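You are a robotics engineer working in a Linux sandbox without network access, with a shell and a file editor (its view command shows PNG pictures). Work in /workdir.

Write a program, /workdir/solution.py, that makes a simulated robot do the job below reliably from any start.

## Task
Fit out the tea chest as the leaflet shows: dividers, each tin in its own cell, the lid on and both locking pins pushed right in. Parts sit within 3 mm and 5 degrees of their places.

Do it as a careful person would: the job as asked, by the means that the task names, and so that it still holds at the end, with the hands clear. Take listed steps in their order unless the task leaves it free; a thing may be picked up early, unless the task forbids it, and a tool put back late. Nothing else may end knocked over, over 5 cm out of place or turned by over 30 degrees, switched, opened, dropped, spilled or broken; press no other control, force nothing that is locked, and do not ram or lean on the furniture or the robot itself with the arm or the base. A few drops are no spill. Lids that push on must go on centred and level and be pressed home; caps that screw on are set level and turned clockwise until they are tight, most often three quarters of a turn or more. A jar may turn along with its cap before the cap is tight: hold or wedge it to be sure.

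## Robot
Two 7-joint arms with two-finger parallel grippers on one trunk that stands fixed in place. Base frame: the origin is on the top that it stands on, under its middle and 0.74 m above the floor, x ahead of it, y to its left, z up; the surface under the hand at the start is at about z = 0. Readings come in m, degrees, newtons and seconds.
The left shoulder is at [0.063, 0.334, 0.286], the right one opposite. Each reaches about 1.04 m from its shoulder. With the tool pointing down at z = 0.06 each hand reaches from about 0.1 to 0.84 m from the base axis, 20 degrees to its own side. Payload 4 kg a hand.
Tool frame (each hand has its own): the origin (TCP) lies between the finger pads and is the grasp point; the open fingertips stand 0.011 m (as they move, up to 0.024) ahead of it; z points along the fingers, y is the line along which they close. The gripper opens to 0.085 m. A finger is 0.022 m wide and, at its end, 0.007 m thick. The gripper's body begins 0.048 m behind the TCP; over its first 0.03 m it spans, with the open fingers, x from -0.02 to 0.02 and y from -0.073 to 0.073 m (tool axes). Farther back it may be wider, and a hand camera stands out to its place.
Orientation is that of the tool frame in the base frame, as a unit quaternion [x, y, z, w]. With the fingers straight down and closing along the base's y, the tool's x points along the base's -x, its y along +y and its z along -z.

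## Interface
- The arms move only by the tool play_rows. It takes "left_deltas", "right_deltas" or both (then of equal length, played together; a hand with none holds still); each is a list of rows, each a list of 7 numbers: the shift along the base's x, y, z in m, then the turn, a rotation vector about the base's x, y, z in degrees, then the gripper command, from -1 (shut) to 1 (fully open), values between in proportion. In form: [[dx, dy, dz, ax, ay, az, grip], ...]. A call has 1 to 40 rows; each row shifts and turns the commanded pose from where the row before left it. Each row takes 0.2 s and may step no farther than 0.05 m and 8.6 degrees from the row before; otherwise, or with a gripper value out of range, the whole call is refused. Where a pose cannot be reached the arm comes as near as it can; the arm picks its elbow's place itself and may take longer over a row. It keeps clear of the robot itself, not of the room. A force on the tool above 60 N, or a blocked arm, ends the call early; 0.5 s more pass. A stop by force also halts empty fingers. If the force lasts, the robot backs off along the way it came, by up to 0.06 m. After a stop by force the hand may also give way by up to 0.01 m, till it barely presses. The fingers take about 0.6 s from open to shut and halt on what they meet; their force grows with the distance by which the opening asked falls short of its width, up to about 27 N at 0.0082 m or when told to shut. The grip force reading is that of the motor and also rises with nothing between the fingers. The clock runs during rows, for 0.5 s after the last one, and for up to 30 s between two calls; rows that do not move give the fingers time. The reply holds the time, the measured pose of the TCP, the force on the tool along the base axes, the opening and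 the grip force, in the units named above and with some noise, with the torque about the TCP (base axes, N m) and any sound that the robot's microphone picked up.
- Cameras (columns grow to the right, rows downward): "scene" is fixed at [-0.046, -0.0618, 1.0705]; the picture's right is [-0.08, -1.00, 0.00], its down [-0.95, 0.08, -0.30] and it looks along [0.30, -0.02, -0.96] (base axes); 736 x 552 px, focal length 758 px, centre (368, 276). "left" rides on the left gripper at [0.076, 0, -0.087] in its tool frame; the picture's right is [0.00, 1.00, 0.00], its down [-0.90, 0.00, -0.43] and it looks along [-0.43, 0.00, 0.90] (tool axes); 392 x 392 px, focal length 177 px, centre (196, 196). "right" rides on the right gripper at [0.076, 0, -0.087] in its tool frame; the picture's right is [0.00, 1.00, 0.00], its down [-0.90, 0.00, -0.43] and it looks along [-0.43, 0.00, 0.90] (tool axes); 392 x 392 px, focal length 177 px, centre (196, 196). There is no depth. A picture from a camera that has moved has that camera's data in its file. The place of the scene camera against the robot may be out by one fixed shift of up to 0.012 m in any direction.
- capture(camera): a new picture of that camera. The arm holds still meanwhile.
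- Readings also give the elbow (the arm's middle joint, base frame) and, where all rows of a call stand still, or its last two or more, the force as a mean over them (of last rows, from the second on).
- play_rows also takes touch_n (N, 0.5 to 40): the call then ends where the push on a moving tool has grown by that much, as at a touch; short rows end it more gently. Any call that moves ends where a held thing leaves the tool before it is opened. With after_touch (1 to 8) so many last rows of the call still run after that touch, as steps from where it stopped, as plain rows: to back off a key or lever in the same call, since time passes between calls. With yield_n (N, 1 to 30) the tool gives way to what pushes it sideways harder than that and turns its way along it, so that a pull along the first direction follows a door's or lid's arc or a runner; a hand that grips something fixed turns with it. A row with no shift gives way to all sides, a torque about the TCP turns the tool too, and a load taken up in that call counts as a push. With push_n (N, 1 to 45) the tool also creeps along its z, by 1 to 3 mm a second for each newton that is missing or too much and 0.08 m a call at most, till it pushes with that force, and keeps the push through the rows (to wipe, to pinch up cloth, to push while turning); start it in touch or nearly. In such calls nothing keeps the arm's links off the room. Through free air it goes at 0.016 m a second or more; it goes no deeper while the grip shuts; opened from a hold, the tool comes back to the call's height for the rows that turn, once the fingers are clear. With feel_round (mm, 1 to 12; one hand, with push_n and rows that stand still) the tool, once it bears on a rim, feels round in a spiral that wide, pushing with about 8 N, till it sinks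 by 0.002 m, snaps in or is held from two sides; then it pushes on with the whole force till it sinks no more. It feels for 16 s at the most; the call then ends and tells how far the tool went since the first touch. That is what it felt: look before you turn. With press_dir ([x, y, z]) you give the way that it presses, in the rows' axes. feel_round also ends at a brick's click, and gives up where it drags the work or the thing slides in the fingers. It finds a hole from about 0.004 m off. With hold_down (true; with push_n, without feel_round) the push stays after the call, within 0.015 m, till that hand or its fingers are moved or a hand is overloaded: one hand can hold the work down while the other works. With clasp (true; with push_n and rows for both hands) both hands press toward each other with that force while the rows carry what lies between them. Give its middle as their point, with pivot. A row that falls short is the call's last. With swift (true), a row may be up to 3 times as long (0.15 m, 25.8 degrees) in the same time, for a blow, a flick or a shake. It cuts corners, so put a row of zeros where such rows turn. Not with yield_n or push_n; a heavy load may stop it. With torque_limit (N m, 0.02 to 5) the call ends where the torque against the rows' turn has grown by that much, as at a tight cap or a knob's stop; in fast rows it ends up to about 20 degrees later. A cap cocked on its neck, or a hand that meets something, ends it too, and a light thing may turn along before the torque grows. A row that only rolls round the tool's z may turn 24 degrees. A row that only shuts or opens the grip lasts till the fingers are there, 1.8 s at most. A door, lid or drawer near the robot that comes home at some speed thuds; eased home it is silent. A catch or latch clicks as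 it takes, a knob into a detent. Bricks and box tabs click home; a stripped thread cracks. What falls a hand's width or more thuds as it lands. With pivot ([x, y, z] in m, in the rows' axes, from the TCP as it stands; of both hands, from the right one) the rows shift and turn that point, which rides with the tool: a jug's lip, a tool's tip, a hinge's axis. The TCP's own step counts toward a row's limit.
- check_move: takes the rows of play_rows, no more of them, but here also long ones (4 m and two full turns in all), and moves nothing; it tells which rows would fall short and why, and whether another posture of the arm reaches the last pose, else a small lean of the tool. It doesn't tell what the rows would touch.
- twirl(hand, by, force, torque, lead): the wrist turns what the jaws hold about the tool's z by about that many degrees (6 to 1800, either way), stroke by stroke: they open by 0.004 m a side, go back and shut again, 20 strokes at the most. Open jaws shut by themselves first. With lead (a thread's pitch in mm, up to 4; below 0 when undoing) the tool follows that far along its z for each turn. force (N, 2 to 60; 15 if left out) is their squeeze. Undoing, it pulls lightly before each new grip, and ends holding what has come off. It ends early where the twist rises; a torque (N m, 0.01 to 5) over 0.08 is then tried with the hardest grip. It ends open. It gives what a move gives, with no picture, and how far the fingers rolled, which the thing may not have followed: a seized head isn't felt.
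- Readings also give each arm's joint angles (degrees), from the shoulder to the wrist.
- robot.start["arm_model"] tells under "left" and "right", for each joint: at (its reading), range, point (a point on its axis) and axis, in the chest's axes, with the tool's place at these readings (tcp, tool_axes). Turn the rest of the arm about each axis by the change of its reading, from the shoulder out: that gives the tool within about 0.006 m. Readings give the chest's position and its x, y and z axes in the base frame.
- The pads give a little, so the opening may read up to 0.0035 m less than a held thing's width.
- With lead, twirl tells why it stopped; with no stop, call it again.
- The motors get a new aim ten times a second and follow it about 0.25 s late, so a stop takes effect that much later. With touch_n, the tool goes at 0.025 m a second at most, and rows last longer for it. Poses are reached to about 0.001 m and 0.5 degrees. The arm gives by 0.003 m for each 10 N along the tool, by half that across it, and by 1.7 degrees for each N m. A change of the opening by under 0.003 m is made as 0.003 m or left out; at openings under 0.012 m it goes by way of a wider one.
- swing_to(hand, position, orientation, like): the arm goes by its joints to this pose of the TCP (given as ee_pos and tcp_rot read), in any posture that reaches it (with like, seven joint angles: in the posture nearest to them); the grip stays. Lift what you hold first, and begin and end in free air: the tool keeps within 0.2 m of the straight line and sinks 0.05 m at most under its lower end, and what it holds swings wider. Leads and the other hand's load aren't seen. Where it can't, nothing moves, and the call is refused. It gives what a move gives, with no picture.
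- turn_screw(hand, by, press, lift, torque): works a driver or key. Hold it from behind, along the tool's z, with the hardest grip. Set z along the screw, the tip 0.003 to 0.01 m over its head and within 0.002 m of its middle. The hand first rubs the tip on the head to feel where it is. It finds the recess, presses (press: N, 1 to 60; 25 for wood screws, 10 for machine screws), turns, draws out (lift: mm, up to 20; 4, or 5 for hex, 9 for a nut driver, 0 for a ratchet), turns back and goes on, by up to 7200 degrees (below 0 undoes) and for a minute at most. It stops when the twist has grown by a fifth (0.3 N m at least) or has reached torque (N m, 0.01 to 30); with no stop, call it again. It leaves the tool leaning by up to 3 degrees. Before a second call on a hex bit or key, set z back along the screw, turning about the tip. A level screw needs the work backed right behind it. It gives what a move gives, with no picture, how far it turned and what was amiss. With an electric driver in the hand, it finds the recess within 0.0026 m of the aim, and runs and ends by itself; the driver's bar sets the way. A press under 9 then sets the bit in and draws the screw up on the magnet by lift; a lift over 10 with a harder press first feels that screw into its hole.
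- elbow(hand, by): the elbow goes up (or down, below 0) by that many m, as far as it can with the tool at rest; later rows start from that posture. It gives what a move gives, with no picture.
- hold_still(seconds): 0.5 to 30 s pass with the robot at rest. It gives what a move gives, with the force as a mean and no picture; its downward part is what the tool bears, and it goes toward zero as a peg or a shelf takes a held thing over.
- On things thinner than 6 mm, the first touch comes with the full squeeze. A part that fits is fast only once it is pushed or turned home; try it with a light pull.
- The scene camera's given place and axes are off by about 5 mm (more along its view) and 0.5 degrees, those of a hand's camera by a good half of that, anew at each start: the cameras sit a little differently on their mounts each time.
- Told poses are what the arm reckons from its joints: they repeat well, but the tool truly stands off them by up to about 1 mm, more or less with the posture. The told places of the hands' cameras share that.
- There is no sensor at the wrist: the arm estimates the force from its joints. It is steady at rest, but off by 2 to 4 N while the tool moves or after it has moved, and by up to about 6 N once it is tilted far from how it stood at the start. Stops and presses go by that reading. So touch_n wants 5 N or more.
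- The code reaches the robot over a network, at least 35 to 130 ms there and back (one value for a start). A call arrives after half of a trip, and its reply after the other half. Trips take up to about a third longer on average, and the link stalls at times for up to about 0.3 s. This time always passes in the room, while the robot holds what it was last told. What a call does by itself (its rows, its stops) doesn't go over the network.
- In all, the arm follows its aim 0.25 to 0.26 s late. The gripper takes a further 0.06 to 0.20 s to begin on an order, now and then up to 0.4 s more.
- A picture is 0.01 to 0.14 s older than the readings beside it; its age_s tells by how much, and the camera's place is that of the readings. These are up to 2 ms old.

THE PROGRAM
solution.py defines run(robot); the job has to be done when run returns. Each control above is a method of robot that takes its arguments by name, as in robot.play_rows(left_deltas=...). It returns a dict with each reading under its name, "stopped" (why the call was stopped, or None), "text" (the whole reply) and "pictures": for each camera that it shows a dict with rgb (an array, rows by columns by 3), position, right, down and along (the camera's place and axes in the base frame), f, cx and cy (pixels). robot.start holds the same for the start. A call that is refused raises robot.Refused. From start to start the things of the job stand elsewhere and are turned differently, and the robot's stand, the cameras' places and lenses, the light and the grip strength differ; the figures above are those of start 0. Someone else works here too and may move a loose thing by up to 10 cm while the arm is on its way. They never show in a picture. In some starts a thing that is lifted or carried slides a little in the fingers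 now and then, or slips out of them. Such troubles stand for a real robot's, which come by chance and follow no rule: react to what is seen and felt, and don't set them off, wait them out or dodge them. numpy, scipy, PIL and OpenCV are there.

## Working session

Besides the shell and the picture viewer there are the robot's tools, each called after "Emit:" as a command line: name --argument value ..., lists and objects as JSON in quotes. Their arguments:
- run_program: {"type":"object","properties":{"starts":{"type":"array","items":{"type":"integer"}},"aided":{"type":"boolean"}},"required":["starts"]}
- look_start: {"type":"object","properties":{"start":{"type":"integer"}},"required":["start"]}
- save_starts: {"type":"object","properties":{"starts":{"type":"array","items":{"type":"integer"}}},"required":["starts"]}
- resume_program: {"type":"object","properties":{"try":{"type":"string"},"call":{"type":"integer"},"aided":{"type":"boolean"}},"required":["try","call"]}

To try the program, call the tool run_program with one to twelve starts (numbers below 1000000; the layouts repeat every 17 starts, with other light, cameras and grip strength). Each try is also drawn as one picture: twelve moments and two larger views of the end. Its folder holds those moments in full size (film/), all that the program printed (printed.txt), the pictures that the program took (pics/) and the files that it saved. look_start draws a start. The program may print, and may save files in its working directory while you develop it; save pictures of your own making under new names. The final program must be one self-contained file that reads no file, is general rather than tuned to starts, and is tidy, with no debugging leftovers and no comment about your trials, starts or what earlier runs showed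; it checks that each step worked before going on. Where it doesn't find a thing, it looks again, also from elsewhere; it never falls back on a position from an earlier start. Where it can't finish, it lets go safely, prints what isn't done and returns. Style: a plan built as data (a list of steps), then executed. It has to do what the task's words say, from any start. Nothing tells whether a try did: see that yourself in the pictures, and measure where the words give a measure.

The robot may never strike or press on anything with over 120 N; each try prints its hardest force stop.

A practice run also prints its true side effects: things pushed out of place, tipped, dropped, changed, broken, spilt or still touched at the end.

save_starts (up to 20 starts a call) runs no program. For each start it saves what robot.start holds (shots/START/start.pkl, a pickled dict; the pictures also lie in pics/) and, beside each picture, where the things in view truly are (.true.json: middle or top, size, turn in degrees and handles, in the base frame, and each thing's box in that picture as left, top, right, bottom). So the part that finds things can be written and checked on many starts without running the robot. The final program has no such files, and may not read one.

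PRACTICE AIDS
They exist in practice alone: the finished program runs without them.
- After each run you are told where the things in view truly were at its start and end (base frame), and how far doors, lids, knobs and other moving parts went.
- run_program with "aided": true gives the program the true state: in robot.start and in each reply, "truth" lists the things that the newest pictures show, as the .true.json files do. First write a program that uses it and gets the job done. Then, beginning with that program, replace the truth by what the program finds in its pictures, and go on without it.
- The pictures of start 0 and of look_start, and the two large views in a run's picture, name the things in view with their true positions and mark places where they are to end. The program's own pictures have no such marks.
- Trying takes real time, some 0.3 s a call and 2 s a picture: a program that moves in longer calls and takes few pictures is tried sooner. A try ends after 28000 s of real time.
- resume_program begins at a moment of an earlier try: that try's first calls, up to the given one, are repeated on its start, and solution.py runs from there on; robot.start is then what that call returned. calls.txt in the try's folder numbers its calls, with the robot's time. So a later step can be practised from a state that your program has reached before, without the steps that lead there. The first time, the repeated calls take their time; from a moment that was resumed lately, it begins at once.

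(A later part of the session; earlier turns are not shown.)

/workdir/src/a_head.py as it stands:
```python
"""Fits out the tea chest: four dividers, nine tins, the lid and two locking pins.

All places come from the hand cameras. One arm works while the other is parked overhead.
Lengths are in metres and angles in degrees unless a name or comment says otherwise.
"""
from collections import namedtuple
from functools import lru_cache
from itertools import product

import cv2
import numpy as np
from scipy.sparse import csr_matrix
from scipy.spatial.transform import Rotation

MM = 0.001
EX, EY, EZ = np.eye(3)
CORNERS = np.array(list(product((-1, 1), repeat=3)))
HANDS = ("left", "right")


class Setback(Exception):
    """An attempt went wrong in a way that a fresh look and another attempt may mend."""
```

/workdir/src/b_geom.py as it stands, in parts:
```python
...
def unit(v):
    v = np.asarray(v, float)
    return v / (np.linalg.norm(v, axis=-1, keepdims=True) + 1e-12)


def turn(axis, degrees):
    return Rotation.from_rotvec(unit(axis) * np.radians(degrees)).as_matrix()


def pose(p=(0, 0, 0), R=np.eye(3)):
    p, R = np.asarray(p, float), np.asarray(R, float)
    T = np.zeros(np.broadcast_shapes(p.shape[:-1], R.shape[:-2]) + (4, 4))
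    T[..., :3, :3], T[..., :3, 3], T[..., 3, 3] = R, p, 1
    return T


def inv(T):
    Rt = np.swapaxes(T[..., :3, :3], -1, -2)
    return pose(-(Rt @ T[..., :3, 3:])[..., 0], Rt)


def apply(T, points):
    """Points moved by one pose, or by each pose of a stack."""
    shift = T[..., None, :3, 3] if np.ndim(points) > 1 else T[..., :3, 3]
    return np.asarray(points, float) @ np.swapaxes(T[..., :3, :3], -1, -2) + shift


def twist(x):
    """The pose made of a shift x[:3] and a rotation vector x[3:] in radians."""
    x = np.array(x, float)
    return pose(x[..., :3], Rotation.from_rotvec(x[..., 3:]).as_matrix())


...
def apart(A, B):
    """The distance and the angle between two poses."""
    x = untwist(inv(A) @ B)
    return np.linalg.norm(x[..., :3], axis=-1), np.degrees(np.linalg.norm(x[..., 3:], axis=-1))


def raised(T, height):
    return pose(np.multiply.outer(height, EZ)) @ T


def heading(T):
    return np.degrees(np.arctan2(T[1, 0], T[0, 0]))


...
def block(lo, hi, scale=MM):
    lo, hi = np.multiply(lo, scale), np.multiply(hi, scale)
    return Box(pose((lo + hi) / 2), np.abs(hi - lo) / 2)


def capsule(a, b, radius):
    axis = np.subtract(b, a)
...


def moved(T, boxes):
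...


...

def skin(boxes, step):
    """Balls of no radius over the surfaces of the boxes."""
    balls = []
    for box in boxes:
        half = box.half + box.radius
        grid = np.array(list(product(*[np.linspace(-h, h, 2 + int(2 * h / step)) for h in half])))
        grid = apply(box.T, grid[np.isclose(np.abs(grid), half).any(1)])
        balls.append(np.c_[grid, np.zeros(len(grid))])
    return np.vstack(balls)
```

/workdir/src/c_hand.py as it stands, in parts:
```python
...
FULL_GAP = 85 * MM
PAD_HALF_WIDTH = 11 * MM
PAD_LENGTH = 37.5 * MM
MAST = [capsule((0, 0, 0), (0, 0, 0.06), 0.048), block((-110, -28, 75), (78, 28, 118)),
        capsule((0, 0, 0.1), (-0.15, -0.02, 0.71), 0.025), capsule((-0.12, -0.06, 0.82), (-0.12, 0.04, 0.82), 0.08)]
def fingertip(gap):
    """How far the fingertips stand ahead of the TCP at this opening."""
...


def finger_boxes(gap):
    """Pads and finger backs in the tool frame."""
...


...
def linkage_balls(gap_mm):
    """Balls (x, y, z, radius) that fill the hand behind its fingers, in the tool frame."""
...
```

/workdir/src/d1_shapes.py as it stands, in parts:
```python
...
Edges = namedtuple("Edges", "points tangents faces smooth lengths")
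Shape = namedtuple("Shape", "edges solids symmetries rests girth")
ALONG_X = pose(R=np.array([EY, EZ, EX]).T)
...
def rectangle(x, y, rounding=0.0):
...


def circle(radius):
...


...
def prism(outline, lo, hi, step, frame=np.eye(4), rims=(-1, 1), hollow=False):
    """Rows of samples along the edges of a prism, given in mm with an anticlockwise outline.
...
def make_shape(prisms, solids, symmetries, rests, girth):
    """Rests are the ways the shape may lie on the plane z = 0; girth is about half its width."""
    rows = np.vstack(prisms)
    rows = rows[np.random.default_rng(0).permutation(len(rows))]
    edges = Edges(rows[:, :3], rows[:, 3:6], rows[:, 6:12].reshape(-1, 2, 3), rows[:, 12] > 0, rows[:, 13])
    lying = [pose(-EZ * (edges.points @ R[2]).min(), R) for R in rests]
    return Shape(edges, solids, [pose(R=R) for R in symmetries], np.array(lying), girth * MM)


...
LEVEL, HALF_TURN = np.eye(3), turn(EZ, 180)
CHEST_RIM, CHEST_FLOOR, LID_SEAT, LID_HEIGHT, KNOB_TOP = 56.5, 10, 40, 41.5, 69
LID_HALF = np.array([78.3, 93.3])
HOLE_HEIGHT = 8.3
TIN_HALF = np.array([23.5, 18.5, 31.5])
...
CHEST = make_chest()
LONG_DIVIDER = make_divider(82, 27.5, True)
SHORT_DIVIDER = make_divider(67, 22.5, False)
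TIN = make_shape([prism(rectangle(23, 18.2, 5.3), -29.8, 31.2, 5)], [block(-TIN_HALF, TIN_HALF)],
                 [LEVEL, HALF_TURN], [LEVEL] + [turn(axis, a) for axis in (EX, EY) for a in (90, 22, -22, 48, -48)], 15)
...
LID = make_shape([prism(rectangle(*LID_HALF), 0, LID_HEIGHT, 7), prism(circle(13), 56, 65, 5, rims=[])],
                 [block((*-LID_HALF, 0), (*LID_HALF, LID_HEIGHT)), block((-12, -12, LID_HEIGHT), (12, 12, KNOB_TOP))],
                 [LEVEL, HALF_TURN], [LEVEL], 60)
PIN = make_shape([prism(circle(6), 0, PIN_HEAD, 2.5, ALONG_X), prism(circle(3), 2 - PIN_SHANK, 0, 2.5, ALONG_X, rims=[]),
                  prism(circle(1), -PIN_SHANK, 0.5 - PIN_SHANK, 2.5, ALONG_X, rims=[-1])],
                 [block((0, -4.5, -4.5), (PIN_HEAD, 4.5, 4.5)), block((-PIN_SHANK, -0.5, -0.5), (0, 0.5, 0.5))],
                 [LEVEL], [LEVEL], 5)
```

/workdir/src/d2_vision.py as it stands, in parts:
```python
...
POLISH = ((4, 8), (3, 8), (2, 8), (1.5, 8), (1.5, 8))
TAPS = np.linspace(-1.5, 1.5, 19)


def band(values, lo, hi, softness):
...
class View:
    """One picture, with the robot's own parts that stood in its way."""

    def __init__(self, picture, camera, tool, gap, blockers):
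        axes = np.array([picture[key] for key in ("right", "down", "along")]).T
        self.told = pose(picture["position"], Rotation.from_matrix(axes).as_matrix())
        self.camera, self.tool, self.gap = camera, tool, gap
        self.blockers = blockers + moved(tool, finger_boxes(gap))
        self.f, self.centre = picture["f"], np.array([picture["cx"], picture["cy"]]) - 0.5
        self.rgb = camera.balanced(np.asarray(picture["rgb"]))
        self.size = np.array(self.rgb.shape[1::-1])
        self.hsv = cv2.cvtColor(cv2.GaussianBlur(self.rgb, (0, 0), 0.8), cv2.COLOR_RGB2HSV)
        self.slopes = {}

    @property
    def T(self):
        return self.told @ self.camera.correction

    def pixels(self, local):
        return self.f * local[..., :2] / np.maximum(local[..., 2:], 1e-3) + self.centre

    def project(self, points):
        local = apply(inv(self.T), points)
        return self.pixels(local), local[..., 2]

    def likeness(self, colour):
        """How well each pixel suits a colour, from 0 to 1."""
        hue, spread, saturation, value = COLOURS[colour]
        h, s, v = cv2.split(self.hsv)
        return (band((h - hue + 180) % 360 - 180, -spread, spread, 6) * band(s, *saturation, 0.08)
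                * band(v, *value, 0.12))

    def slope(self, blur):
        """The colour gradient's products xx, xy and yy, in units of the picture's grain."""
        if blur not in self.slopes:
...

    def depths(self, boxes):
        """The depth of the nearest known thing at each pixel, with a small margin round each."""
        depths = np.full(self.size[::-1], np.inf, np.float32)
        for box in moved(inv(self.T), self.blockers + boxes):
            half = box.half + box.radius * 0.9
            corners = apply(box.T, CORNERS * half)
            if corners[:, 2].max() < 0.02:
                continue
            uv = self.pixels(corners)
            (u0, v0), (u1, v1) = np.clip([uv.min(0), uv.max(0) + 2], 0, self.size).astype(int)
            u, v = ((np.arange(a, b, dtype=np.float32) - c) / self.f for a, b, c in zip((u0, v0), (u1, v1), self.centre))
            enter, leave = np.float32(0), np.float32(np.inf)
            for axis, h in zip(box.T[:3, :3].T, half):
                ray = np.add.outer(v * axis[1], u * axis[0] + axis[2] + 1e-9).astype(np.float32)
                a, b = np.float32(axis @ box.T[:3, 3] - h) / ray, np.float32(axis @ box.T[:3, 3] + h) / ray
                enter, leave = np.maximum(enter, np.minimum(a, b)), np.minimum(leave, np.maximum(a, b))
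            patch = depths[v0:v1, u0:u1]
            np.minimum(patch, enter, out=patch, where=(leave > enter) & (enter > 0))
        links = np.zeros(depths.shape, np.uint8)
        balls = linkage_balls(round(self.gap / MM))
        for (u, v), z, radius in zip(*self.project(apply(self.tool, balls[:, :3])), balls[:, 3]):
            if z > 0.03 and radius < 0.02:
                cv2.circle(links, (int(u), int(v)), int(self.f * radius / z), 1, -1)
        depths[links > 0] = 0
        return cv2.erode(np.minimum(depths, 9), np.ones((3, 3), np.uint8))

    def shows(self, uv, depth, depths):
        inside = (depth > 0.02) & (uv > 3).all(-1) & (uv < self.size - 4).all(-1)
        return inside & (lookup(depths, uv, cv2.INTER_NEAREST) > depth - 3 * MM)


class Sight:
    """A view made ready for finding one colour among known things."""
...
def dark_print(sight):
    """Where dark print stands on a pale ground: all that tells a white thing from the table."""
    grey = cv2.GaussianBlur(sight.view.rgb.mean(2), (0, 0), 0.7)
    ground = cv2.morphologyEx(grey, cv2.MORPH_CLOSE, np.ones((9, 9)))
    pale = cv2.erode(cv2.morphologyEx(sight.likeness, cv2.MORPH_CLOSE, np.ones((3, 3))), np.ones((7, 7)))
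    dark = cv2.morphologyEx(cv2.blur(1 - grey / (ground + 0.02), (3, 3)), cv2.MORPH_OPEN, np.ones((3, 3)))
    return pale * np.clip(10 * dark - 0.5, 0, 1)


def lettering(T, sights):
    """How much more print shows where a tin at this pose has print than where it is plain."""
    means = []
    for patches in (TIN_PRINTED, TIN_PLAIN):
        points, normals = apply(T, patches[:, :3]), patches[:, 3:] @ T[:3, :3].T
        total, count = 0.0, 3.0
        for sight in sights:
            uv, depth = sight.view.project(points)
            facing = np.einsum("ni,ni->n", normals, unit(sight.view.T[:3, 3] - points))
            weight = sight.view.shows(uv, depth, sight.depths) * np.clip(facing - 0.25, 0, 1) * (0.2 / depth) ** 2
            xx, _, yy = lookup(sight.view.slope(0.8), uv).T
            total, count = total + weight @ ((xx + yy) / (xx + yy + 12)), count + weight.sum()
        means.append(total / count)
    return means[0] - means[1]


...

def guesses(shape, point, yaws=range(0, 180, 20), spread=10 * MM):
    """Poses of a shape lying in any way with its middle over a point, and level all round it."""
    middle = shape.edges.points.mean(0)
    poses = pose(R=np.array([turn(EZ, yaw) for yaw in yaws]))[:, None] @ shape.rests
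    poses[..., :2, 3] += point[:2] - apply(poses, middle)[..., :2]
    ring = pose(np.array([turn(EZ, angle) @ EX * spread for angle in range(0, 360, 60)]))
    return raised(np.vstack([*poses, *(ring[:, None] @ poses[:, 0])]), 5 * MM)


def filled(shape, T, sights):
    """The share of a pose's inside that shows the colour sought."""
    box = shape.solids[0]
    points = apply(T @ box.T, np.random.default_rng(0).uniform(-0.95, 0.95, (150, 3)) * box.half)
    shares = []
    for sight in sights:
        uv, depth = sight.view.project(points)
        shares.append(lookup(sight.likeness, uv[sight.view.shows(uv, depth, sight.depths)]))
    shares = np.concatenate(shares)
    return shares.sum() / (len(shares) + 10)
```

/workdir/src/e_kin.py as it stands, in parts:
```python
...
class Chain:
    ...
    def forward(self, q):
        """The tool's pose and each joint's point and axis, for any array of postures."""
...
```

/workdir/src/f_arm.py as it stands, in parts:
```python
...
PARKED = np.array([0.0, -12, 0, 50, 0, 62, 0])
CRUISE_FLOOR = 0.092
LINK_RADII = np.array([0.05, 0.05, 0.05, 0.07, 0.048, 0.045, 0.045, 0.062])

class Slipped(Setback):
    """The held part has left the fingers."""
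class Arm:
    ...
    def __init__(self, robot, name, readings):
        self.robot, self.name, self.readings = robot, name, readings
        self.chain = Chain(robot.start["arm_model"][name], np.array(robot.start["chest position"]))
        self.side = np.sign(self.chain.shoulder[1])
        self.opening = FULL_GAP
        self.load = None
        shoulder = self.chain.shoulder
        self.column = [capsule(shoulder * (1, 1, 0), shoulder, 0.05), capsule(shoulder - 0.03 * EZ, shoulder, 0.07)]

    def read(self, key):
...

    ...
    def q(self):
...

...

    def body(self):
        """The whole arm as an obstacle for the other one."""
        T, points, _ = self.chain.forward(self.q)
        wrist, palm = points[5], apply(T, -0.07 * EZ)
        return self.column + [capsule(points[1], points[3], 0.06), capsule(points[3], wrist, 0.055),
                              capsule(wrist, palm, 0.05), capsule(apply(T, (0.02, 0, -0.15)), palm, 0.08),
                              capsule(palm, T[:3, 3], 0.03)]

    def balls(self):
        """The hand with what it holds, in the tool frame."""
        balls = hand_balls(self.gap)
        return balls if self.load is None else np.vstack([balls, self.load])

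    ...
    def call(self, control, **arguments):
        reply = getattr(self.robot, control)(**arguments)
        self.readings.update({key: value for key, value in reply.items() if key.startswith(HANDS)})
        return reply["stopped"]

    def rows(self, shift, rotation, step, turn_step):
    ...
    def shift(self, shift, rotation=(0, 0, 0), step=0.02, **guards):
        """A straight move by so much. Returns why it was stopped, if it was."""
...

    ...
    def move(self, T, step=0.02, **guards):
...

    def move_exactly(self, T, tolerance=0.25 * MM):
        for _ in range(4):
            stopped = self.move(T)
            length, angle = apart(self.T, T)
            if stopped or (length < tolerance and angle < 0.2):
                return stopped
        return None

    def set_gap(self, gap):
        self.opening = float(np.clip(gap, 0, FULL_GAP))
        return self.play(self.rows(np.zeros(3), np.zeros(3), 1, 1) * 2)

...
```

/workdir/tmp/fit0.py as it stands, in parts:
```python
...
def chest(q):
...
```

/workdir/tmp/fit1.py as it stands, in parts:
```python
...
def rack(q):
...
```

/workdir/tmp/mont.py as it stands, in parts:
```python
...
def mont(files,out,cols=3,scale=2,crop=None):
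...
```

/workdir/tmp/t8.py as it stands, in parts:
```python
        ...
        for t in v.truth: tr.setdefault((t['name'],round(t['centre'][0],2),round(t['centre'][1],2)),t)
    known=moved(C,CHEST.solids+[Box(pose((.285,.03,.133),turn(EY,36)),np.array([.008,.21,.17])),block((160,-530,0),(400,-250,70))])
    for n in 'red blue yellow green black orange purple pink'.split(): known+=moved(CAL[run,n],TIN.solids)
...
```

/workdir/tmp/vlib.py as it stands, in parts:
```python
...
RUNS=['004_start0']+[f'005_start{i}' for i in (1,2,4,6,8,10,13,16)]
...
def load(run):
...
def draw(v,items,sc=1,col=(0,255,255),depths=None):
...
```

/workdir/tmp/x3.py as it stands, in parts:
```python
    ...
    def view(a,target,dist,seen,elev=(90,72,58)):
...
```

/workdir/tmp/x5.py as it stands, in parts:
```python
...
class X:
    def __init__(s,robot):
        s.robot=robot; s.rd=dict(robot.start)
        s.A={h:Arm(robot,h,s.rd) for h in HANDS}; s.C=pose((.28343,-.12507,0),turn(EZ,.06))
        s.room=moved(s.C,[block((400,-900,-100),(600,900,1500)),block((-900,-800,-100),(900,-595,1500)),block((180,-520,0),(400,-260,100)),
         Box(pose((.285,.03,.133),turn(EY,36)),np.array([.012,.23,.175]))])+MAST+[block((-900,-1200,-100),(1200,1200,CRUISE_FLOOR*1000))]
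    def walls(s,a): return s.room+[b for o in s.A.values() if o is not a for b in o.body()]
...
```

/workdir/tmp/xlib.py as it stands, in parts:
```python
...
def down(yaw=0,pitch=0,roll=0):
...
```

View /workdir/tmp/a.png

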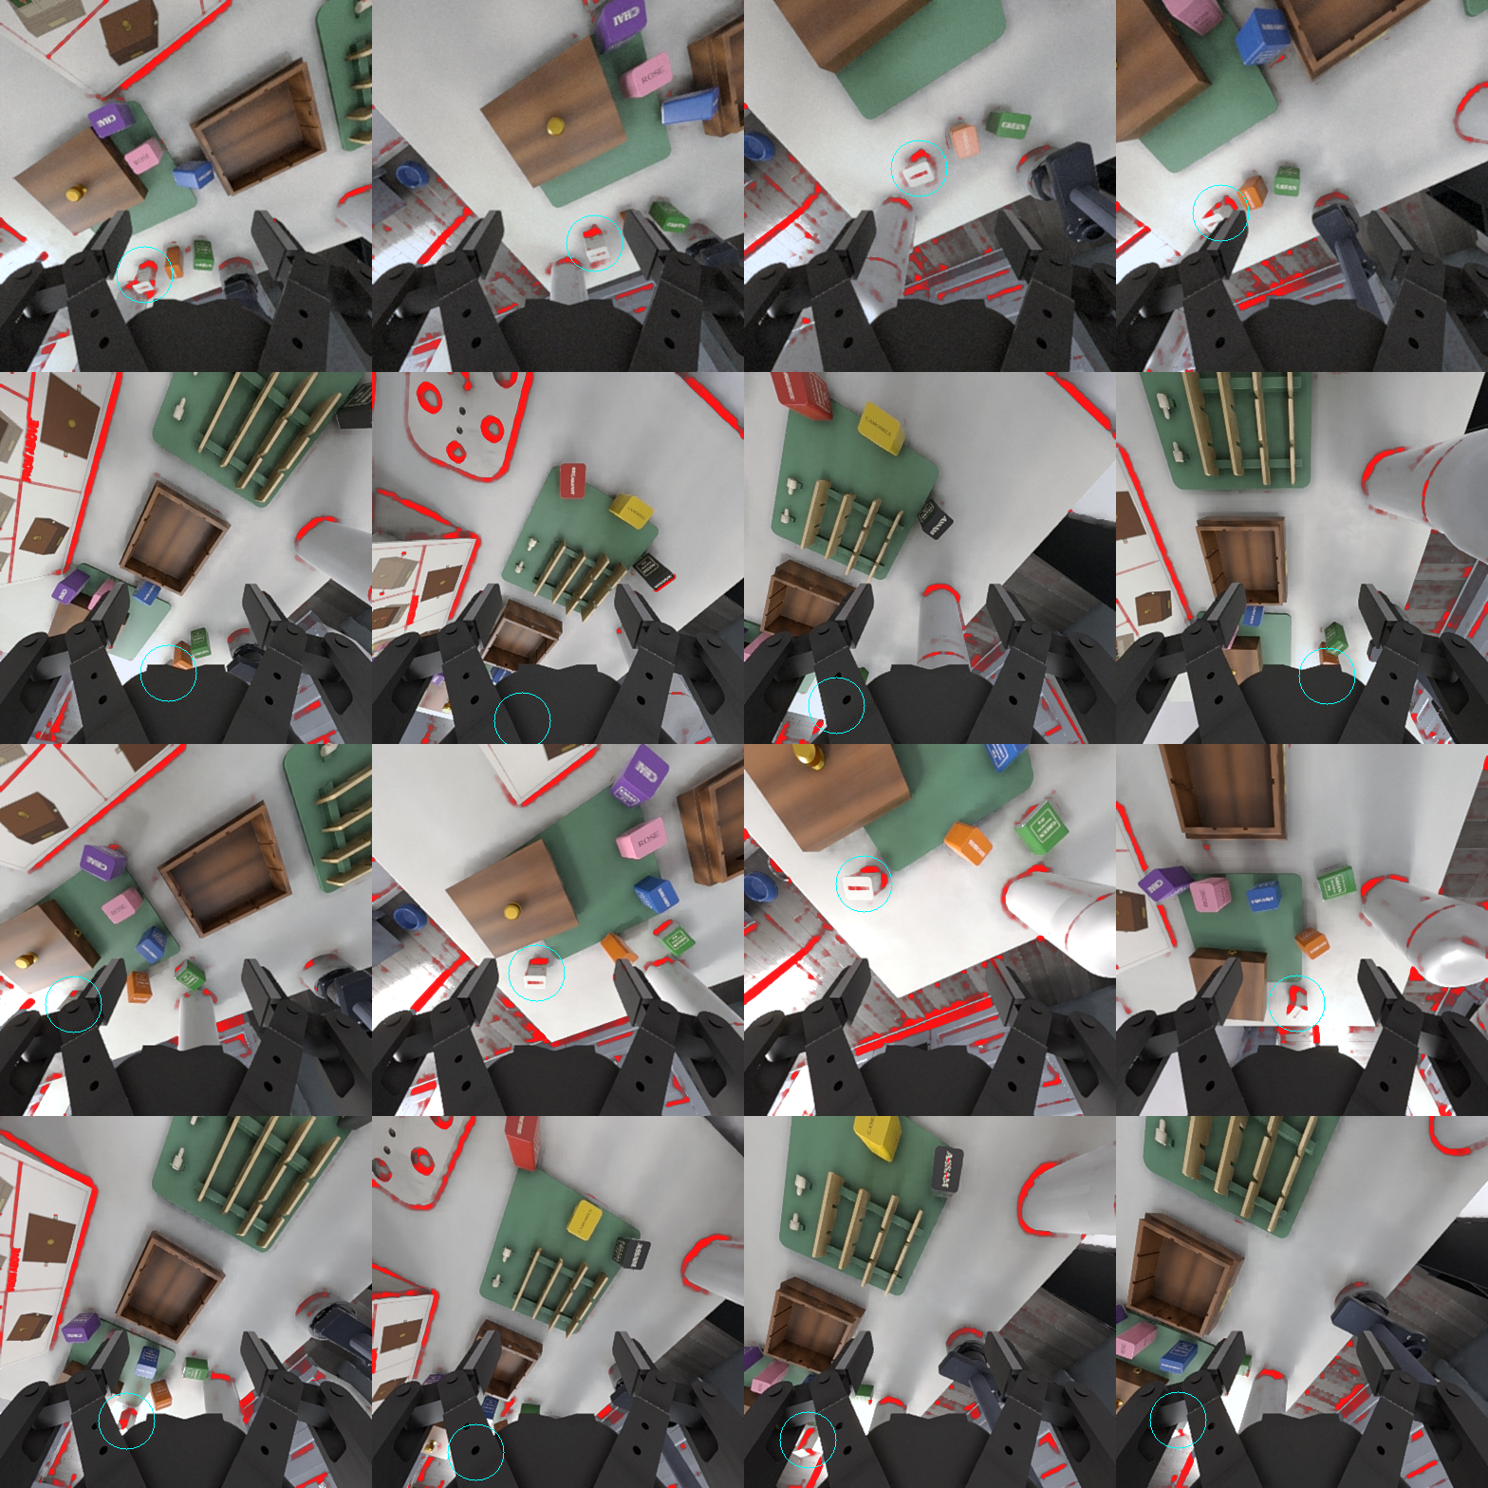

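```bash
cd /workdir && python3 - <<'EOF'
p='src/d2_vision.py'; s=open(p).read()
s=s.replace('''    return pale * np.clip(10 * dark - 0.5, 0, 1)''','''    unexplained = cv2.erode(sight.depths, np.ones((9, 9))) > 5
    return unexplained * pale * np.clip(14 * dark - 0.5, 0, 1)''')
open(p,'w').write(s)
p='/workdir/tmp/t8.py'; s=open(p).read()
s=s.replace("block((160,-530,0),(400,-250,70))])","block((160,-530,0),(400,-250,70)),block((400,-900,-100),(600,900,1500)),block((-900,-800,-100),(900,-595,1500)),block((-1500,-900,-100),(-385,1500,0)),block((-1500,590,-100),(900,1500,0))])+[block((0,s*330-60,0),(120,s*330+60,5)) for s in (1,-1)]")
s=s.replace("np.array([.008,.21,.17])","np.array([.012,.23,.175])")
open(p,'w').write(s)
EOF
python3 tmp/t8.py | grep -v close
```

```text
004_start0 0.4 1.6s seed dist [0.05 0.02 0.03 0.04 0.1  0.14]
     1: 0.31 let 0.49 err 2 | 5: 0.16 let -0.01 err 159 | 2: 0.15 let -0.00 err 19 | 0: 0.11 let -0.05 err 39
005_start1 0.4 1.5s seed dist [0.03 0.03 0.03 0.32 0.77 0.65]
     5: 0.22 let 0.03 err 655 | 2: 0.20 let 0.32 err 3 | 1: 0.13 let 0.05 err 13 | 0: 0.11 let 0.05 err 41
005_start2 0.4 1.4s seed dist [0.03 0.01 0.92 0.89 0.92 0.04]
     1: 0.30 let 0.58 err 1 | 0: 0.29 let 0.58 err 1 | 5: 0.10 let -0.04 err 36 | 3: 0.09 let -0.14 err 867
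005_start4 0.4 1.2s seed dist [0.03 0.69 0.72 0.4  0.76 0.05]
     2: 0.18 let -0.02 err 732 | 0: 0.16 let 0.13 err 21 | 1: 0.12 let -0.00 err 682 | 3: 0.11 let 0.02 err 400
005_start6 0.4 1.6s seed dist [0.04 0.33 0.05 0.32 0.01 0.32]
     4: 0.28 let 0.42 err 1 | 3: 0.22 let -0.03 err 350 | 1: 0.22 let 0.01 err 316 | 5: 0.20 let 0.01 err 312
005_start8 0.4 1.4s seed dist [0.01 0.03 0.07 0.64 0.28 0.83]
     3: 0.21 let 0.11 err 654 | 1: 0.20 let 0.51 err 2 | 0: 0.20 let 0.51 err 2 | 5: 0.13 let -0.00 err 839
005_start10 0.4 1.4s seed dist [0.02 0.01 0.04 0.7  0.68 0.3 ]
     1: 0.25 let 0.50 err 1 | 0: 0.25 let 0.50 err 1 | 4: 0.24 let -0.01 err 681 | 5: 0.22 let 0.01 err 290
005_start13 0.5 1.5s seed dist [0.02 0.68 0.03 0.84 0.02 0.9 ]
     4: 0.34 let 0.46 err 2 | 0: 0.33 let 0.46 err 2 | 2: 0.32 let 0.47 err 1 | 3: 0.14 let 0.10 err 847
005_start16 0.4 1.5s seed dist [0.03 0.07 0.74 0.02 0.03 0.07]
     3: 0.22 let 0.36 err 1 | 2: 0.16 let -0.08 err 746 | 5: 0.13 let -0.04 err 107 | 4: 0.12 let 0.07 err 12
```

```bash
cd /workdir && cat > tmp/t11.py <<'EOF'
from vlib import *
CAL=pickle.load(open('/workdir/tmp/cal.pkl','rb'))
V,cams=load('007_start0')
for h in HANDS: cams[h].correction=CAL['004_start0',h]
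C=pose((.28343,-.12507,0),turn(EZ,.06)); rack=pose([.213,-.365,0],turn(EZ,.95))
parts=[(LONG_DIVIDER,'maple',rack@pose([.0005,0,.029],turn(EZ,90)),C@pose([.0225,0,.03],turn(EZ,90))),(LONG_DIVIDER,'maple',rack@pose([.0454,0,.029],turn(EZ,90)),C@pose([-.0225,0,.03],turn(EZ,90))),
(SHORT_DIVIDER,'maple',rack@pose([.0904,0,.029],turn(EZ,90)),C@pose([0,.0275,.03])),(SHORT_DIVIDER,'maple',rack@pose([.1353,0,.029],turn(EZ,90)),C@pose([0,-.0275,.03])),
(TIN,'red',pose([.379,-.479,.0405],turn(EZ,-53)),C@pose([.045,.055,.0415],turn(EZ,90))),(TIN,'yellow',pose([.309,-.477,.0405],turn(EZ,170)),C@pose([.045,-.055,.0415],turn(EZ,90))),(LID,'walnut',pose([.35493,.21379,.009],turn(EZ,2.12)),C@pose([0,0,.04]))]
k=-1; known=[]; ims=[]
for v in V:
    tag=v.tag[0]
    if tag=='pre': k+=1
    if tag not in('gripped','held','above','after'): continue
    sh,col,P,Q=parts[k]
    if tag=='gripped': H=inv(v.tool)@P
    if tag!='after':
        T=v.tool@H; S=[Sight(v,col,moved(C,CHEST.solids)+known)]
        A=np.kron(np.eye(2),H[:3,:3]); prior=A.T@np.diag(np.array([.005,.001,.005,.01,.08,.01 if sh is not LID else .08])**-2.)@A
        f=fit(sh,T,S,((6,1),)+POLISH,prior)[0]; d=inv(v.tool)@f.T; line=f'{k} {tag:8s} {v.hand} sup {f.support:.2f} seen {f.seen:.0f} dpos {(d[:3,3]-H[:3,3])*1000} rot {Rotation.from_matrix(d[:3,:3]@H[:3,:3].T).as_rotvec(degrees=True)}'; items=[(sh,f.T)]; held=moved(f.T,sh.solids)
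    else: known+=moved(Q,sh.solids); held=[]; line=f'{k} after'; items=[]
    if tag in('above','after'):
        g=fit(CHEST,C,[Sight(v,'walnut',known+held)],POLISH,FLAT)[0]; line+=f' | chest {g.support:.2f} seen {g.seen:.0f} {(g.T[:2,3]-C[:2,3])*1000} {heading(g.T):.2f}'; items.append((CHEST,g.T))
    if tag=='after':
        f=fit(sh,Q,[Sight(v,col,known[:-len(sh.solids)]+moved(C,CHEST.solids))],POLISH)[0]; line+=f' | part {f.support:.2f} seen {f.seen:.0f} {(f.T[:3,3]-Q[:3,3])*1000} {apart(f.T,Q)[1]:.1f}'
    if tag=='above': ims.append(draw(v,items,1))
    if tag!='gripped': print(line)
mont(ims,'/workdir/tmp/a.png',4,1)
EOF
python3 tmp/t11.py
```

```text
0 held     left sup 0.40 seen 551 dpos [-1.34 -0.27  2.72] rot [ 0.14 -0.03  0.04]
0 above    left sup 0.42 seen 513 dpos [-2.04  0.33  2.65] rot [ 0.33  2.05 -0.05] | chest 0.33 seen 1241 [0.18 0.09] 0.29
0 after | chest 0.45 seen 1050 [-0.33  0.42] 0.28 | part 0.54 seen 336 [-0.35 -2.35 24.81] 18.3
1 held     left sup 0.40 seen 549 dpos [-1.71  0.32  2.86] rot [ 0.4   2.37 -0.08]
1 above    left sup 0.44 seen 549 dpos [-1.44  0.63  2.92] rot [ 0.59  1.38 -0.13] | chest 0.40 seen 1241 [-0.44  0.31] 0.32
1 after | chest 0.40 seen 1010 [-0.68  0.14] 0.43 | part 0.54 seen 307 [-0.6  -0.73  4.87] 6.2
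2 held     left sup 0.45 seen 424 dpos [-0.2  -0.66 -4.9 ] rot [ 0.25 -0.93  0.23]
2 above    left sup 0.47 seen 411 dpos [ 2.24 -0.78 -0.47] rot [0.54 6.03 0.04] | chest 0.42 seen 1147 [0.42 0.2 ] 0.40
2 after | chest 0.39 seen 1097 [-0.02  0.7 ] 0.49 | part 0.45 seen 312 [-4.84  0.14  9.82] 6.4
3 held     left sup 0.46 seen 400 dpos [-0.35  0.1  -2.6 ] rot [ 0.22 -0.99 -0.58]
3 above    left sup 0.40 seen 416 dpos [ 0.63 -0.53 -2.41] rot [ 0.57  3.52 -0.64] | chest 0.39 seen 1271 [-0.08 -0.11] 0.36
3 after | chest 0.33 seen 1083 [-0.02 -0.19] 0.26 | part 0.47 seen 323 [ 3.38 -0.73 22.32] 2.6
4 held     right sup 0.52 seen 276 dpos [-1.    0.28  0.52] rot [-0.25 -0.67  0.  ]
4 above    right sup 0.59 seen 273 dpos [-0.41 -1.05 -0.22] rot [-0.08  0.46  0.04] | chest 0.40 seen 1057 [-0.22 -0.59] 0.07
4 after | chest 0.47 seen 1189 [-0.17 -0.47] 0.10 | part 0.61 seen 161 [-0.91 -1.32  0.4 ] 2.2
5 held     right sup 0.54 seen 287 dpos [-1.5  -0.7   2.67] rot [-0.5  -0.03  0.04]
5 above    right sup 0.59 seen 276 dpos [ 0.25 -1.56  0.7 ] rot [-0.22 -0.75 -0.01] | chest 0.39 seen 1326 [-0.29 -0.58] 0.01
5 after | chest 0.50 seen 1395 [-0.37 -0.23] 0.02 | part 0.72 seen 154 [-0.72 -0.35  0.63] 2.1
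6 held     left sup 0.52 seen 668 dpos [ 0.3   0.24 -0.84] rot [-0.04 -0.05 -0.17]
6 above    left sup 0.53 seen 670 dpos [ 0.05 -0.03 -0.87] rot [-0.04  0.14 -0.18] | chest 0.00 seen 0 [0. 0.] 0.06
6 after | chest 0.00 seen 0 [0. 0.] 0.06 | part 0.60 seen 563 [-0.65 -0.68  0.53] 0.4
```

View /workdir/tmp/a.png

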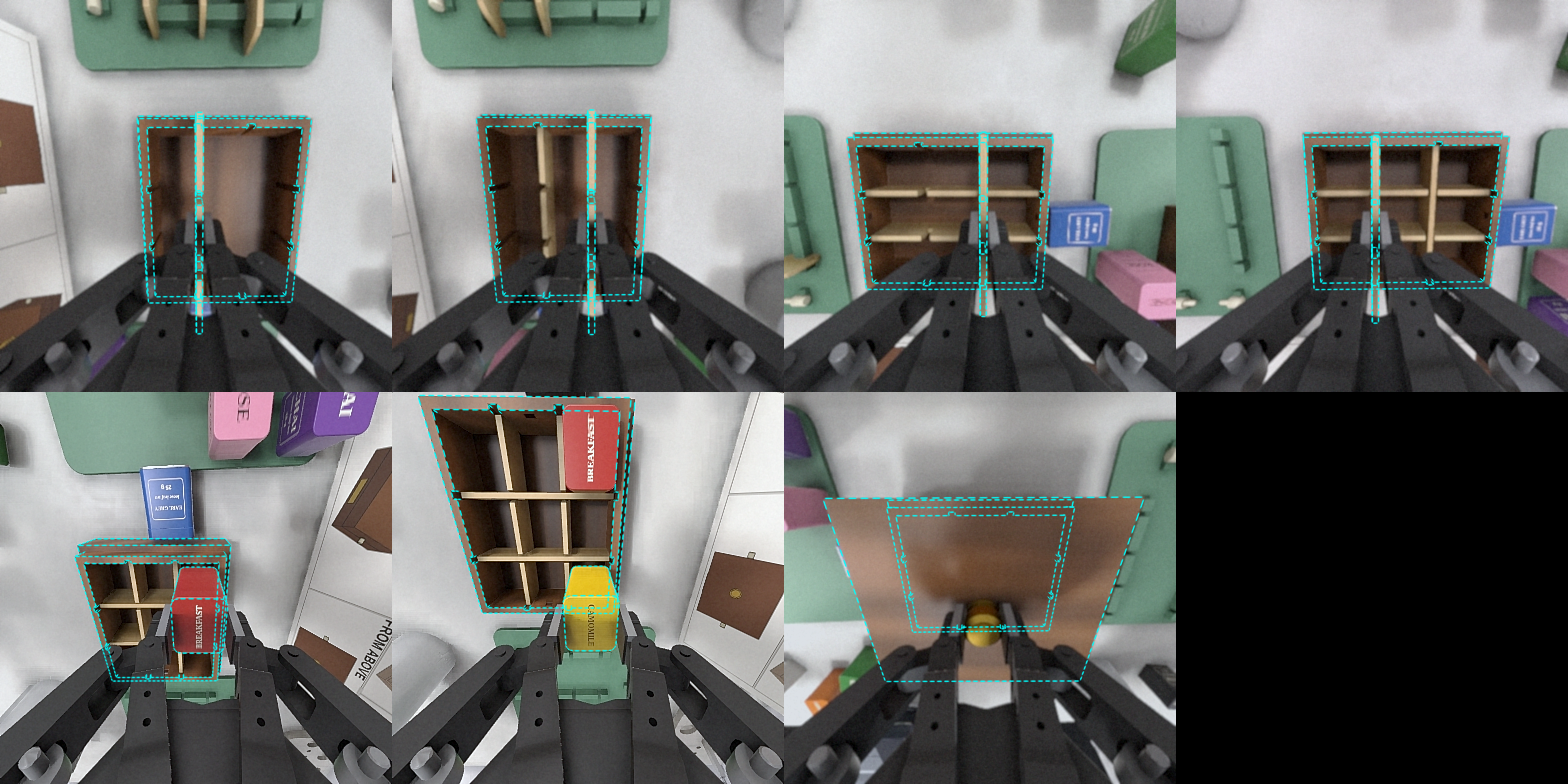

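```bash
cd /workdir
python3 - <<'EOF'
p='/workdir/src/d2_vision.py'; s=open(p).read()
# static depths cached, guesses with ground
s=s.replace('''        self.slopes = {}

''','''        self.slopes, self.backdrop = {}, None

''')
old=s[s.index('    def depths(self, boxes):'):s.index('    def shows(')]
new='''    def draw_depths(self, depths, boxes):
        for box in moved(inv(self.T), boxes):
            half = box.half + box.radius * 0.9
            corners = apply(box.T, CORNERS * half)
            if corners[:, 2].max() < 0.02:
                continue
            uv = self.pixels(corners)
            (u0, v0), (u1, v1) = np.clip([uv.min(0), uv.max(0) + 2], 0, self.size).astype(int)
            u, v = ((np.arange(a, b) - c) / self.f for a, b, c in zip((u0, v0), (u1, v1), self.centre))
            enter, leave = np.float32(0), np.float32(np.inf)
            for axis, h in zip(box.T[:3, :3].T, half):
                ray = np.add.outer(np.float32(v * axis[1]), np.float32(u * axis[0] + axis[2] + 1e-9))
                a, b = np.float32(axis @ box.T[:3, 3] - h) / ray, np.float32(axis @ box.T[:3, 3] + h) / ray
                enter, leave = np.maximum(enter, np.minimum(a, b)), np.minimum(leave, np.maximum(a, b))
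            patch = depths[v0:v1, u0:u1]
            np.minimum(patch, enter, out=patch, where=(leave > enter) & (enter > 0))
        return depths

    def depths(self, boxes):
        """The depth of the nearest known thing at each pixel, with a small margin round each."""
        if self.backdrop is None:
            self.backdrop = self.draw_depths(np.full(self.size[::-1], FAR, np.float32), self.blockers)
            balls = linkage_balls(round(self.gap / MM))
            for (u, v), z, radius in zip(*self.project(apply(self.tool, balls[:, :3])), balls[:, 3]):
                if z > 0.03 and radius < 0.02:
                    cv2.circle(self.backdrop, (int(u), int(v)), int(self.f * radius / z), 0, -1)
        return cv2.erode(self.draw_depths(self.backdrop.copy(), boxes), np.ones((3, 3), np.uint8))

'''
s=s.replace(old,new)
s=s.replace('TAPS = np.linspace(-1.5, 1.5, 19)\n','TAPS = np.linspace(-1.5, 1.5, 19)\nFAR = 9.0\n')
s=s.replace('np.ones((9, 9))) > 5','np.ones((9, 9))) >= FAR')
s=s.replace('"""One picture, with the robot\'s own parts that stood in its way."""','"""One picture, with the furniture and the parts of the robot that stood in its way."""')
s=s.replace('''    def pixels(self, local):''','''    def bearing(self, point):
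        """The direction from a point to the camera."""
        return unit(self.T[:3, 3] - point)

    def pixels(self, local):''')
s=s.replace('unit(sight.view.T[:3, 3] - points))','sight.view.bearing(points))')
old=s[s.index('def guesses'):s.index('def filled')]
new='''def guesses(shape, point, ground):
    """Poses of a shape lying in any way with its middle over a point, and level all round it."""
    yaws = range(0, 360 // len(shape.symmetries), 18)
    poses = pose(R=np.array([turn(EZ, yaw) for yaw in yaws]))[:, None] @ shape.rests
    poses[..., :2, 3] += point[:2] - apply(poses, shape.middle)[..., :2]
    ring = pose(np.array([turn(EZ, angle) @ EX * min(0.7 * shape.girth, 0.025) for angle in range(0, 360, 60)]))
    return raised(np.vstack([*poses, *(ring[:, None] @ poses[:, 0])]), ground + 5 * MM)


def settled(shape, T, slack):
    """The pose set square if it lies on a face to within slack degrees, and lifted out of the table."""
    up = T[2, :3]
    face = np.eye(3)[np.abs(up).argmax()] * np.sign(up[np.abs(up).argmax()])
    if up @ face > np.cos(np.radians(slack)):
        T = T @ pose(shape.middle) @ twist([0, 0, 0, *np.cross(face, up)]) @ pose(-shape.middle)
    return raised(T, max(0, -lowest(T, shape.hull)))


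'''
s=s.replace(old,new)
open(p,'w').write(s)

p='/workdir/src/d1_shapes.py'; s=open(p).read()
s=s.replace('"edges solids symmetries rests girth")','"edges solids hull middle symmetries rests girth")')
s=s.replace('''    return Shape(edges, solids, [pose(R=R) for R in symmetries], np.array(lying), girth * MM)''','''    return Shape(edges, solids, skin(solids, 12 * MM), edges.points.mean(0), pose(R=symmetries), np.array(lying),
                 girth * MM)''')
open(p,'w').write(s)

p='/workdir/src/b_geom.py'; s=open(p).read()
s=s.replace('''def skin(boxes, step):''','''def lowest(T, balls):
    """The height of the lowest point of a body made of balls, at one pose or at each of a stack."""
    return (T[..., 2, :3] @ balls[:, :3].T - balls[:, 3]).min(-1) + T[..., 2, 3]


def skin(boxes, step):''')
s=s.replace('''def heading(T):''','''def tilt(T):
    """How far the fingers at a tool pose point away from straight down."""
    return np.degrees(np.arccos(np.clip(-T[..., 2, 2], -1, 1)))


def nearest(poses, T):
    """Of some poses, the one that is turned most like T."""
    return poses[apart(T, poses)[1].argmin()]


def heading(T):''')
open(p,'w').write(s)

p='/workdir/src/c_hand.py'; s=open(p).read()
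s=s.replace('''PAD_HALF_WIDTH = 11 * MM
PAD_LENGTH = 37.5 * MM
''','''PALM = [block((-20, -75, -105), (20, 75, -28)), block((40, -45, -175), (103, 45, -80)),
        capsule((0, 0, -0.12), (0, 0, -0.31), 0.046)]
''')
open(p,'w').write(s)

p='/workdir/src/f_arm.py'; s=open(p).read()
old=s[s.index('    def body(self):'):s.index('    def balls(self):')]
new='''    @property
    def parked(self):
        return np.r_[(PARKED * self.chain.signs)[:6], self.q[6]]

    def links(self, q):
        points = self.chain.forward(q)[1]
        return self.column + [capsule(points[1], points[3], 0.06), capsule(points[3], points[5], 0.055)]

    def body(self, q):
        """The whole arm in a posture, as an obstacle for the other one."""
        return self.links(q) + moved(self.chain.forward(q)[0], PALM + finger_boxes(self.gap))

'''
s=s.replace(old,new)
s=s.replace('''        self.load = None
        shoulder''','''        self.load, self.least_gap = None, 0.0
        shoulder''')
s=s.replace('''        return reply["stopped"]
''','''        stopped = reply["stopped"]
        if self.load is not None and (self.gap < self.least_gap or "left the tool" in (stopped or "")):
            self.load = None
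            raise Slipped("it slipped out of the fingers")
        return stopped
''')
old=s[s.index('    def move_exactly'):s.index('    def set_gap')]
new='''    def go(self, T, step=0.02, **guards):
        """A straight move through what should be free air, repeated until the tool is there."""
        for _ in range(4):
            stopped = self.move(T, step, **guards)
            if stopped:
                raise Setback(f"the {self.name} hand met something")
            length, angle = apart(self.T, T)
            if length < 0.25 * MM and angle < 0.2:
                return
        if length > 2 * MM or angle > 1.5:
            raise Setback(f"the {self.name} hand fell short of its aim")

    def rise(self):
        """Lifts the hand straight up until it is over everything on the table."""
        height = CRUISE - lowest(self.T, self.balls())
        if height > 2 * MM:
            self.shift(height * EZ)

'''
s=s.replace(old,new)
s=s.replace('CRUISE_FLOOR = 0.092\n','CLUTTER_TOP, CRUISE = 0.09, 0.106\n')
open(p,'w').write(s)
EOF
cat > src/g_parts.py <<'EOF'


# ---------------------------------------------------------------- the parts and the plan

Grip = namedtuple("Grip", "T width cost by_feel")


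def pinches(tip, closing, approach, width, cost=0.0, by_feel=False):
    """The tool, either way round, with the ends of its pads on both sides of a point given in mm.

    A grip by feel first sets the fingertips down beside the part to learn the height.
    """
    place = np.multiply(tip, MM) - approach * fingertip(width * MM)
    return [Grip(pose(place, np.array([np.cross(y, approach), y, approach]).T), width * MM, cost, by_feel)
            for y in (closing, -closing)]


def leaning(closing, angle):
    return turn(closing, angle) @ -EZ


TIN_GRIPS = [grip for closing, width in ((EX, 47), (EY, 37)) for angle in range(-180, 180, 15)
             for height, cost in ((21.5, 0.5), (17.5, 0), (6, 0), (-6, 0), (-17.5, 0.2))
             if abs(angle) < 35 and height > 10 or abs(angle) > 20 and height < 20
             for grip in pinches((0, 0, height), closing, leaning(closing, angle), width, cost)]
DIVIDER_GRIPS = [grip for angle in range(-45, 46, 15) for height, cost in ((4, 0), (9, 0.5))
                 for grip in pinches((0, 0, height), EY, leaning(EY, angle), 4.6, cost)]
LID_GRIPS = [grip for closing in (turn(EZ, yaw) @ EY for yaw in range(0, 180, 30)) for angle in (0, 15, -15)
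             for grip in pinches((0, 0, 54), closing, leaning(closing, angle), 26, abs(angle) / 15)]
PIN_GRIPS = [grip._replace(cost=abs(angle) / 10 + 2 * (grip.T[0, 0] < 0)) for angle in (0, 20, -20)
             for grip in pinches((13.5, 0, -2.5), EY, leaning(EY, angle), 12, by_feel=True)]


class Kind(NamedTuple):
    """How one kind of part is found and fitted. Directions and poses are in its own frame."""
    shape: Shape
    heights: tuple  # at which its middle is sought
    lookalikes: np.ndarray  # poses that a first fit may have mistaken for the right one
    grips: list = []
    way_out: np.ndarray = EZ
    stroke: float = 0.0  # from where it is free to where it is home
    play: float = 0.0  # the step of the search for its place
    push_point: tuple = (0, 0, 0)  # for the shut fingertips, in mm
    rival: Shape = None  # another part of the same colour


SLIDES = pose(np.outer(np.arange(-70, 71, 10) * MM, EX))
QUARTER_TURNS = pose(R=[LEVEL, turn(EZ, 90)])
THE_CHEST = Kind(CHEST, (0.035,), QUARTER_TURNS)
LONG = Kind(LONG_DIVIDER, (0.006, 0.022, 0.04), SLIDES, DIVIDER_GRIPS, EZ, 0.05, 0.7 * MM, (0, 0, 20), SHORT_DIVIDER)
SHORT = LONG._replace(shape=SHORT_DIVIDER, rival=LONG_DIVIDER)
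TEA_TIN = Kind(TIN, (0.025, 0.044, 0.062, 0.071), QUARTER_TURNS, TIN_GRIPS, EZ, 0.05, 1.5 * MM, (0, 0, 31.5))
THE_LID = Kind(LID, (0.04,), QUARTER_TURNS, LID_GRIPS, EZ, 0.037, 1.2 * MM, (0, 0, KNOB_TOP))
LOCKING_PIN = Kind(PIN, (0.006, 0.018), pose(R=[LEVEL, HALF_TURN]), PIN_GRIPS, EX, 0.017, 1.3 * MM, (26, 0, -7))

Step = namedtuple("Step", "name kind colour place")


def in_chest(x, y, z, yaw):
    """A pose in the chest's frame, from mm: x runs from the brass plate to the back, y to the left."""
    return pose(np.multiply((x, y, z), MM), turn(EZ, yaw))


def tin_step(colour, x, y):
    return Step(f"{colour} tin", TEA_TIN, colour, in_chest(x, y, CHEST_FLOOR + TIN_HALF[2], 90))


# In the leaflet's order. The outer tins of a row go in first, which leaves room for the fingers.
PLAN = [
    Step("back long divider", LONG, "maple", in_chest(22.5, 0, CHEST_FLOOR + 20, 90)),
    Step("front long divider", LONG, "maple", in_chest(-22.5, 0, CHEST_FLOOR + 20, 90)),
    Step("left short divider", SHORT, "maple", in_chest(0, 27.5, CHEST_FLOOR + 20, 0)),
    Step("right short divider", SHORT, "maple", in_chest(0, -27.5, CHEST_FLOOR + 20, 0)),
    tin_step("red", 45, 55), tin_step("yellow", 45, -55), tin_step("blue", 45, 0),
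    tin_step("green", 0, 55), tin_step("orange", 0, -55), tin_step("black", 0, 0),
    tin_step("purple", -45, 55), tin_step("pink", -45, -55), tin_step("white", -45, 0),
    Step("lid", THE_LID, "walnut", in_chest(0, 0, LID_SEAT, 0)),
    Step("left pin", LOCKING_PIN, "ivory", in_chest(0, LID_HALF[1], LID_SEAT + HOLE_HEIGHT, 90)),
    Step("right pin", LOCKING_PIN, "ivory", in_chest(0, -LID_HALF[1], LID_SEAT + HOLE_HEIGHT, -90)),
]


class Part:
    """A thing of the job and where it is believed to be: on the table, in a hand or in the chest."""

    def __init__(self, step):
        self.name, self.kind, self.colour, self.place = step
        self.shape = self.kind.shape
        self.carrier, self.local = None, None

    @property
    def T(self):
        return self.local if self.carrier is None else self.carrier.T @ self.local

    @property
    def middle(self):
        return apply(self.T, self.shape.middle)

    @property
    def boxes(self):
        return [] if self.local is None else moved(self.T, self.shape.solids)

    def believe(self, T, carrier=None):
        self.carrier, self.local = carrier, T if carrier is None else inv(carrier.T) @ T
EOF
sed -i 's/^from itertools import product$/from itertools import product\nfrom typing import NamedTuple/' src/a_head.py
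```

```text
(no output)
```

```bash
cd /workdir && cat > tmp/t12.py <<'EOF'
from vlib import *
CAL=pickle.load(open('/workdir/tmp/cal.pkl','rb')); ims=[]
for run in RUNS:
    V,cams=load(run); C=CAL[run,'chest']; tr={}
    for h in HANDS: cams[h].correction=CAL[run,h]
    for v in V:
        for t in v.truth: tr.setdefault(t['name'],t)
    print(run,C[:2,3]*1000,[(n,np.round((t['centre']-C[:3,3])*1000).tolist(),t['yaw'],t['size']) for n,t in tr.items() if n in('cruet stand','leaflet')])
    if run in RUNS[2:4]:
        B=pose(C[:3,3]+[.283,-.385,0],turn(EZ,-77)); sh=make_shape([prism(rectangle(110,75,30),0,35,7),prism(circle(12),35,86,7)],[block((-1,-1,0),(1,1,1))],[LEVEL],[LEVEL],1)
        VV=sorted(V,key=lambda v:np.linalg.norm(v.project(B[:3,3])[0]-[196,130])+300*abs(v.project(B[:3,3])[1]))
        ims+=[draw(v,[(sh,B)]) for v in VV[:4]]
print(tr.keys())
mont(ims,'/workdir/tmp/a.png',4,1)
EOF
python3 tmp/t12.py
```

```text
004_start0 [ 283.15 -125.26] []
005_start1 [334.29  25.25] []
005_start2 [332.91  74.33] []
005_start4 [283.93 -24.98] []
005_start6 [334.07 126.03] []
005_start8 [233.76 -74.96] []
005_start10 [334.51 125.15] []
005_start13 [333.9   25.27] []
005_start16 [ 333.9  -174.84] []
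dict_keys(['long divider', 'short divider', 'red tea tin', 'blue tea tin', 'yellow tea tin', 'green tea tin', 'black tea tin', 'orange tea tin', 'purple tea tin', 'white tea tin', 'pink tea tin', 'chest lid', 'locking pin'])
```

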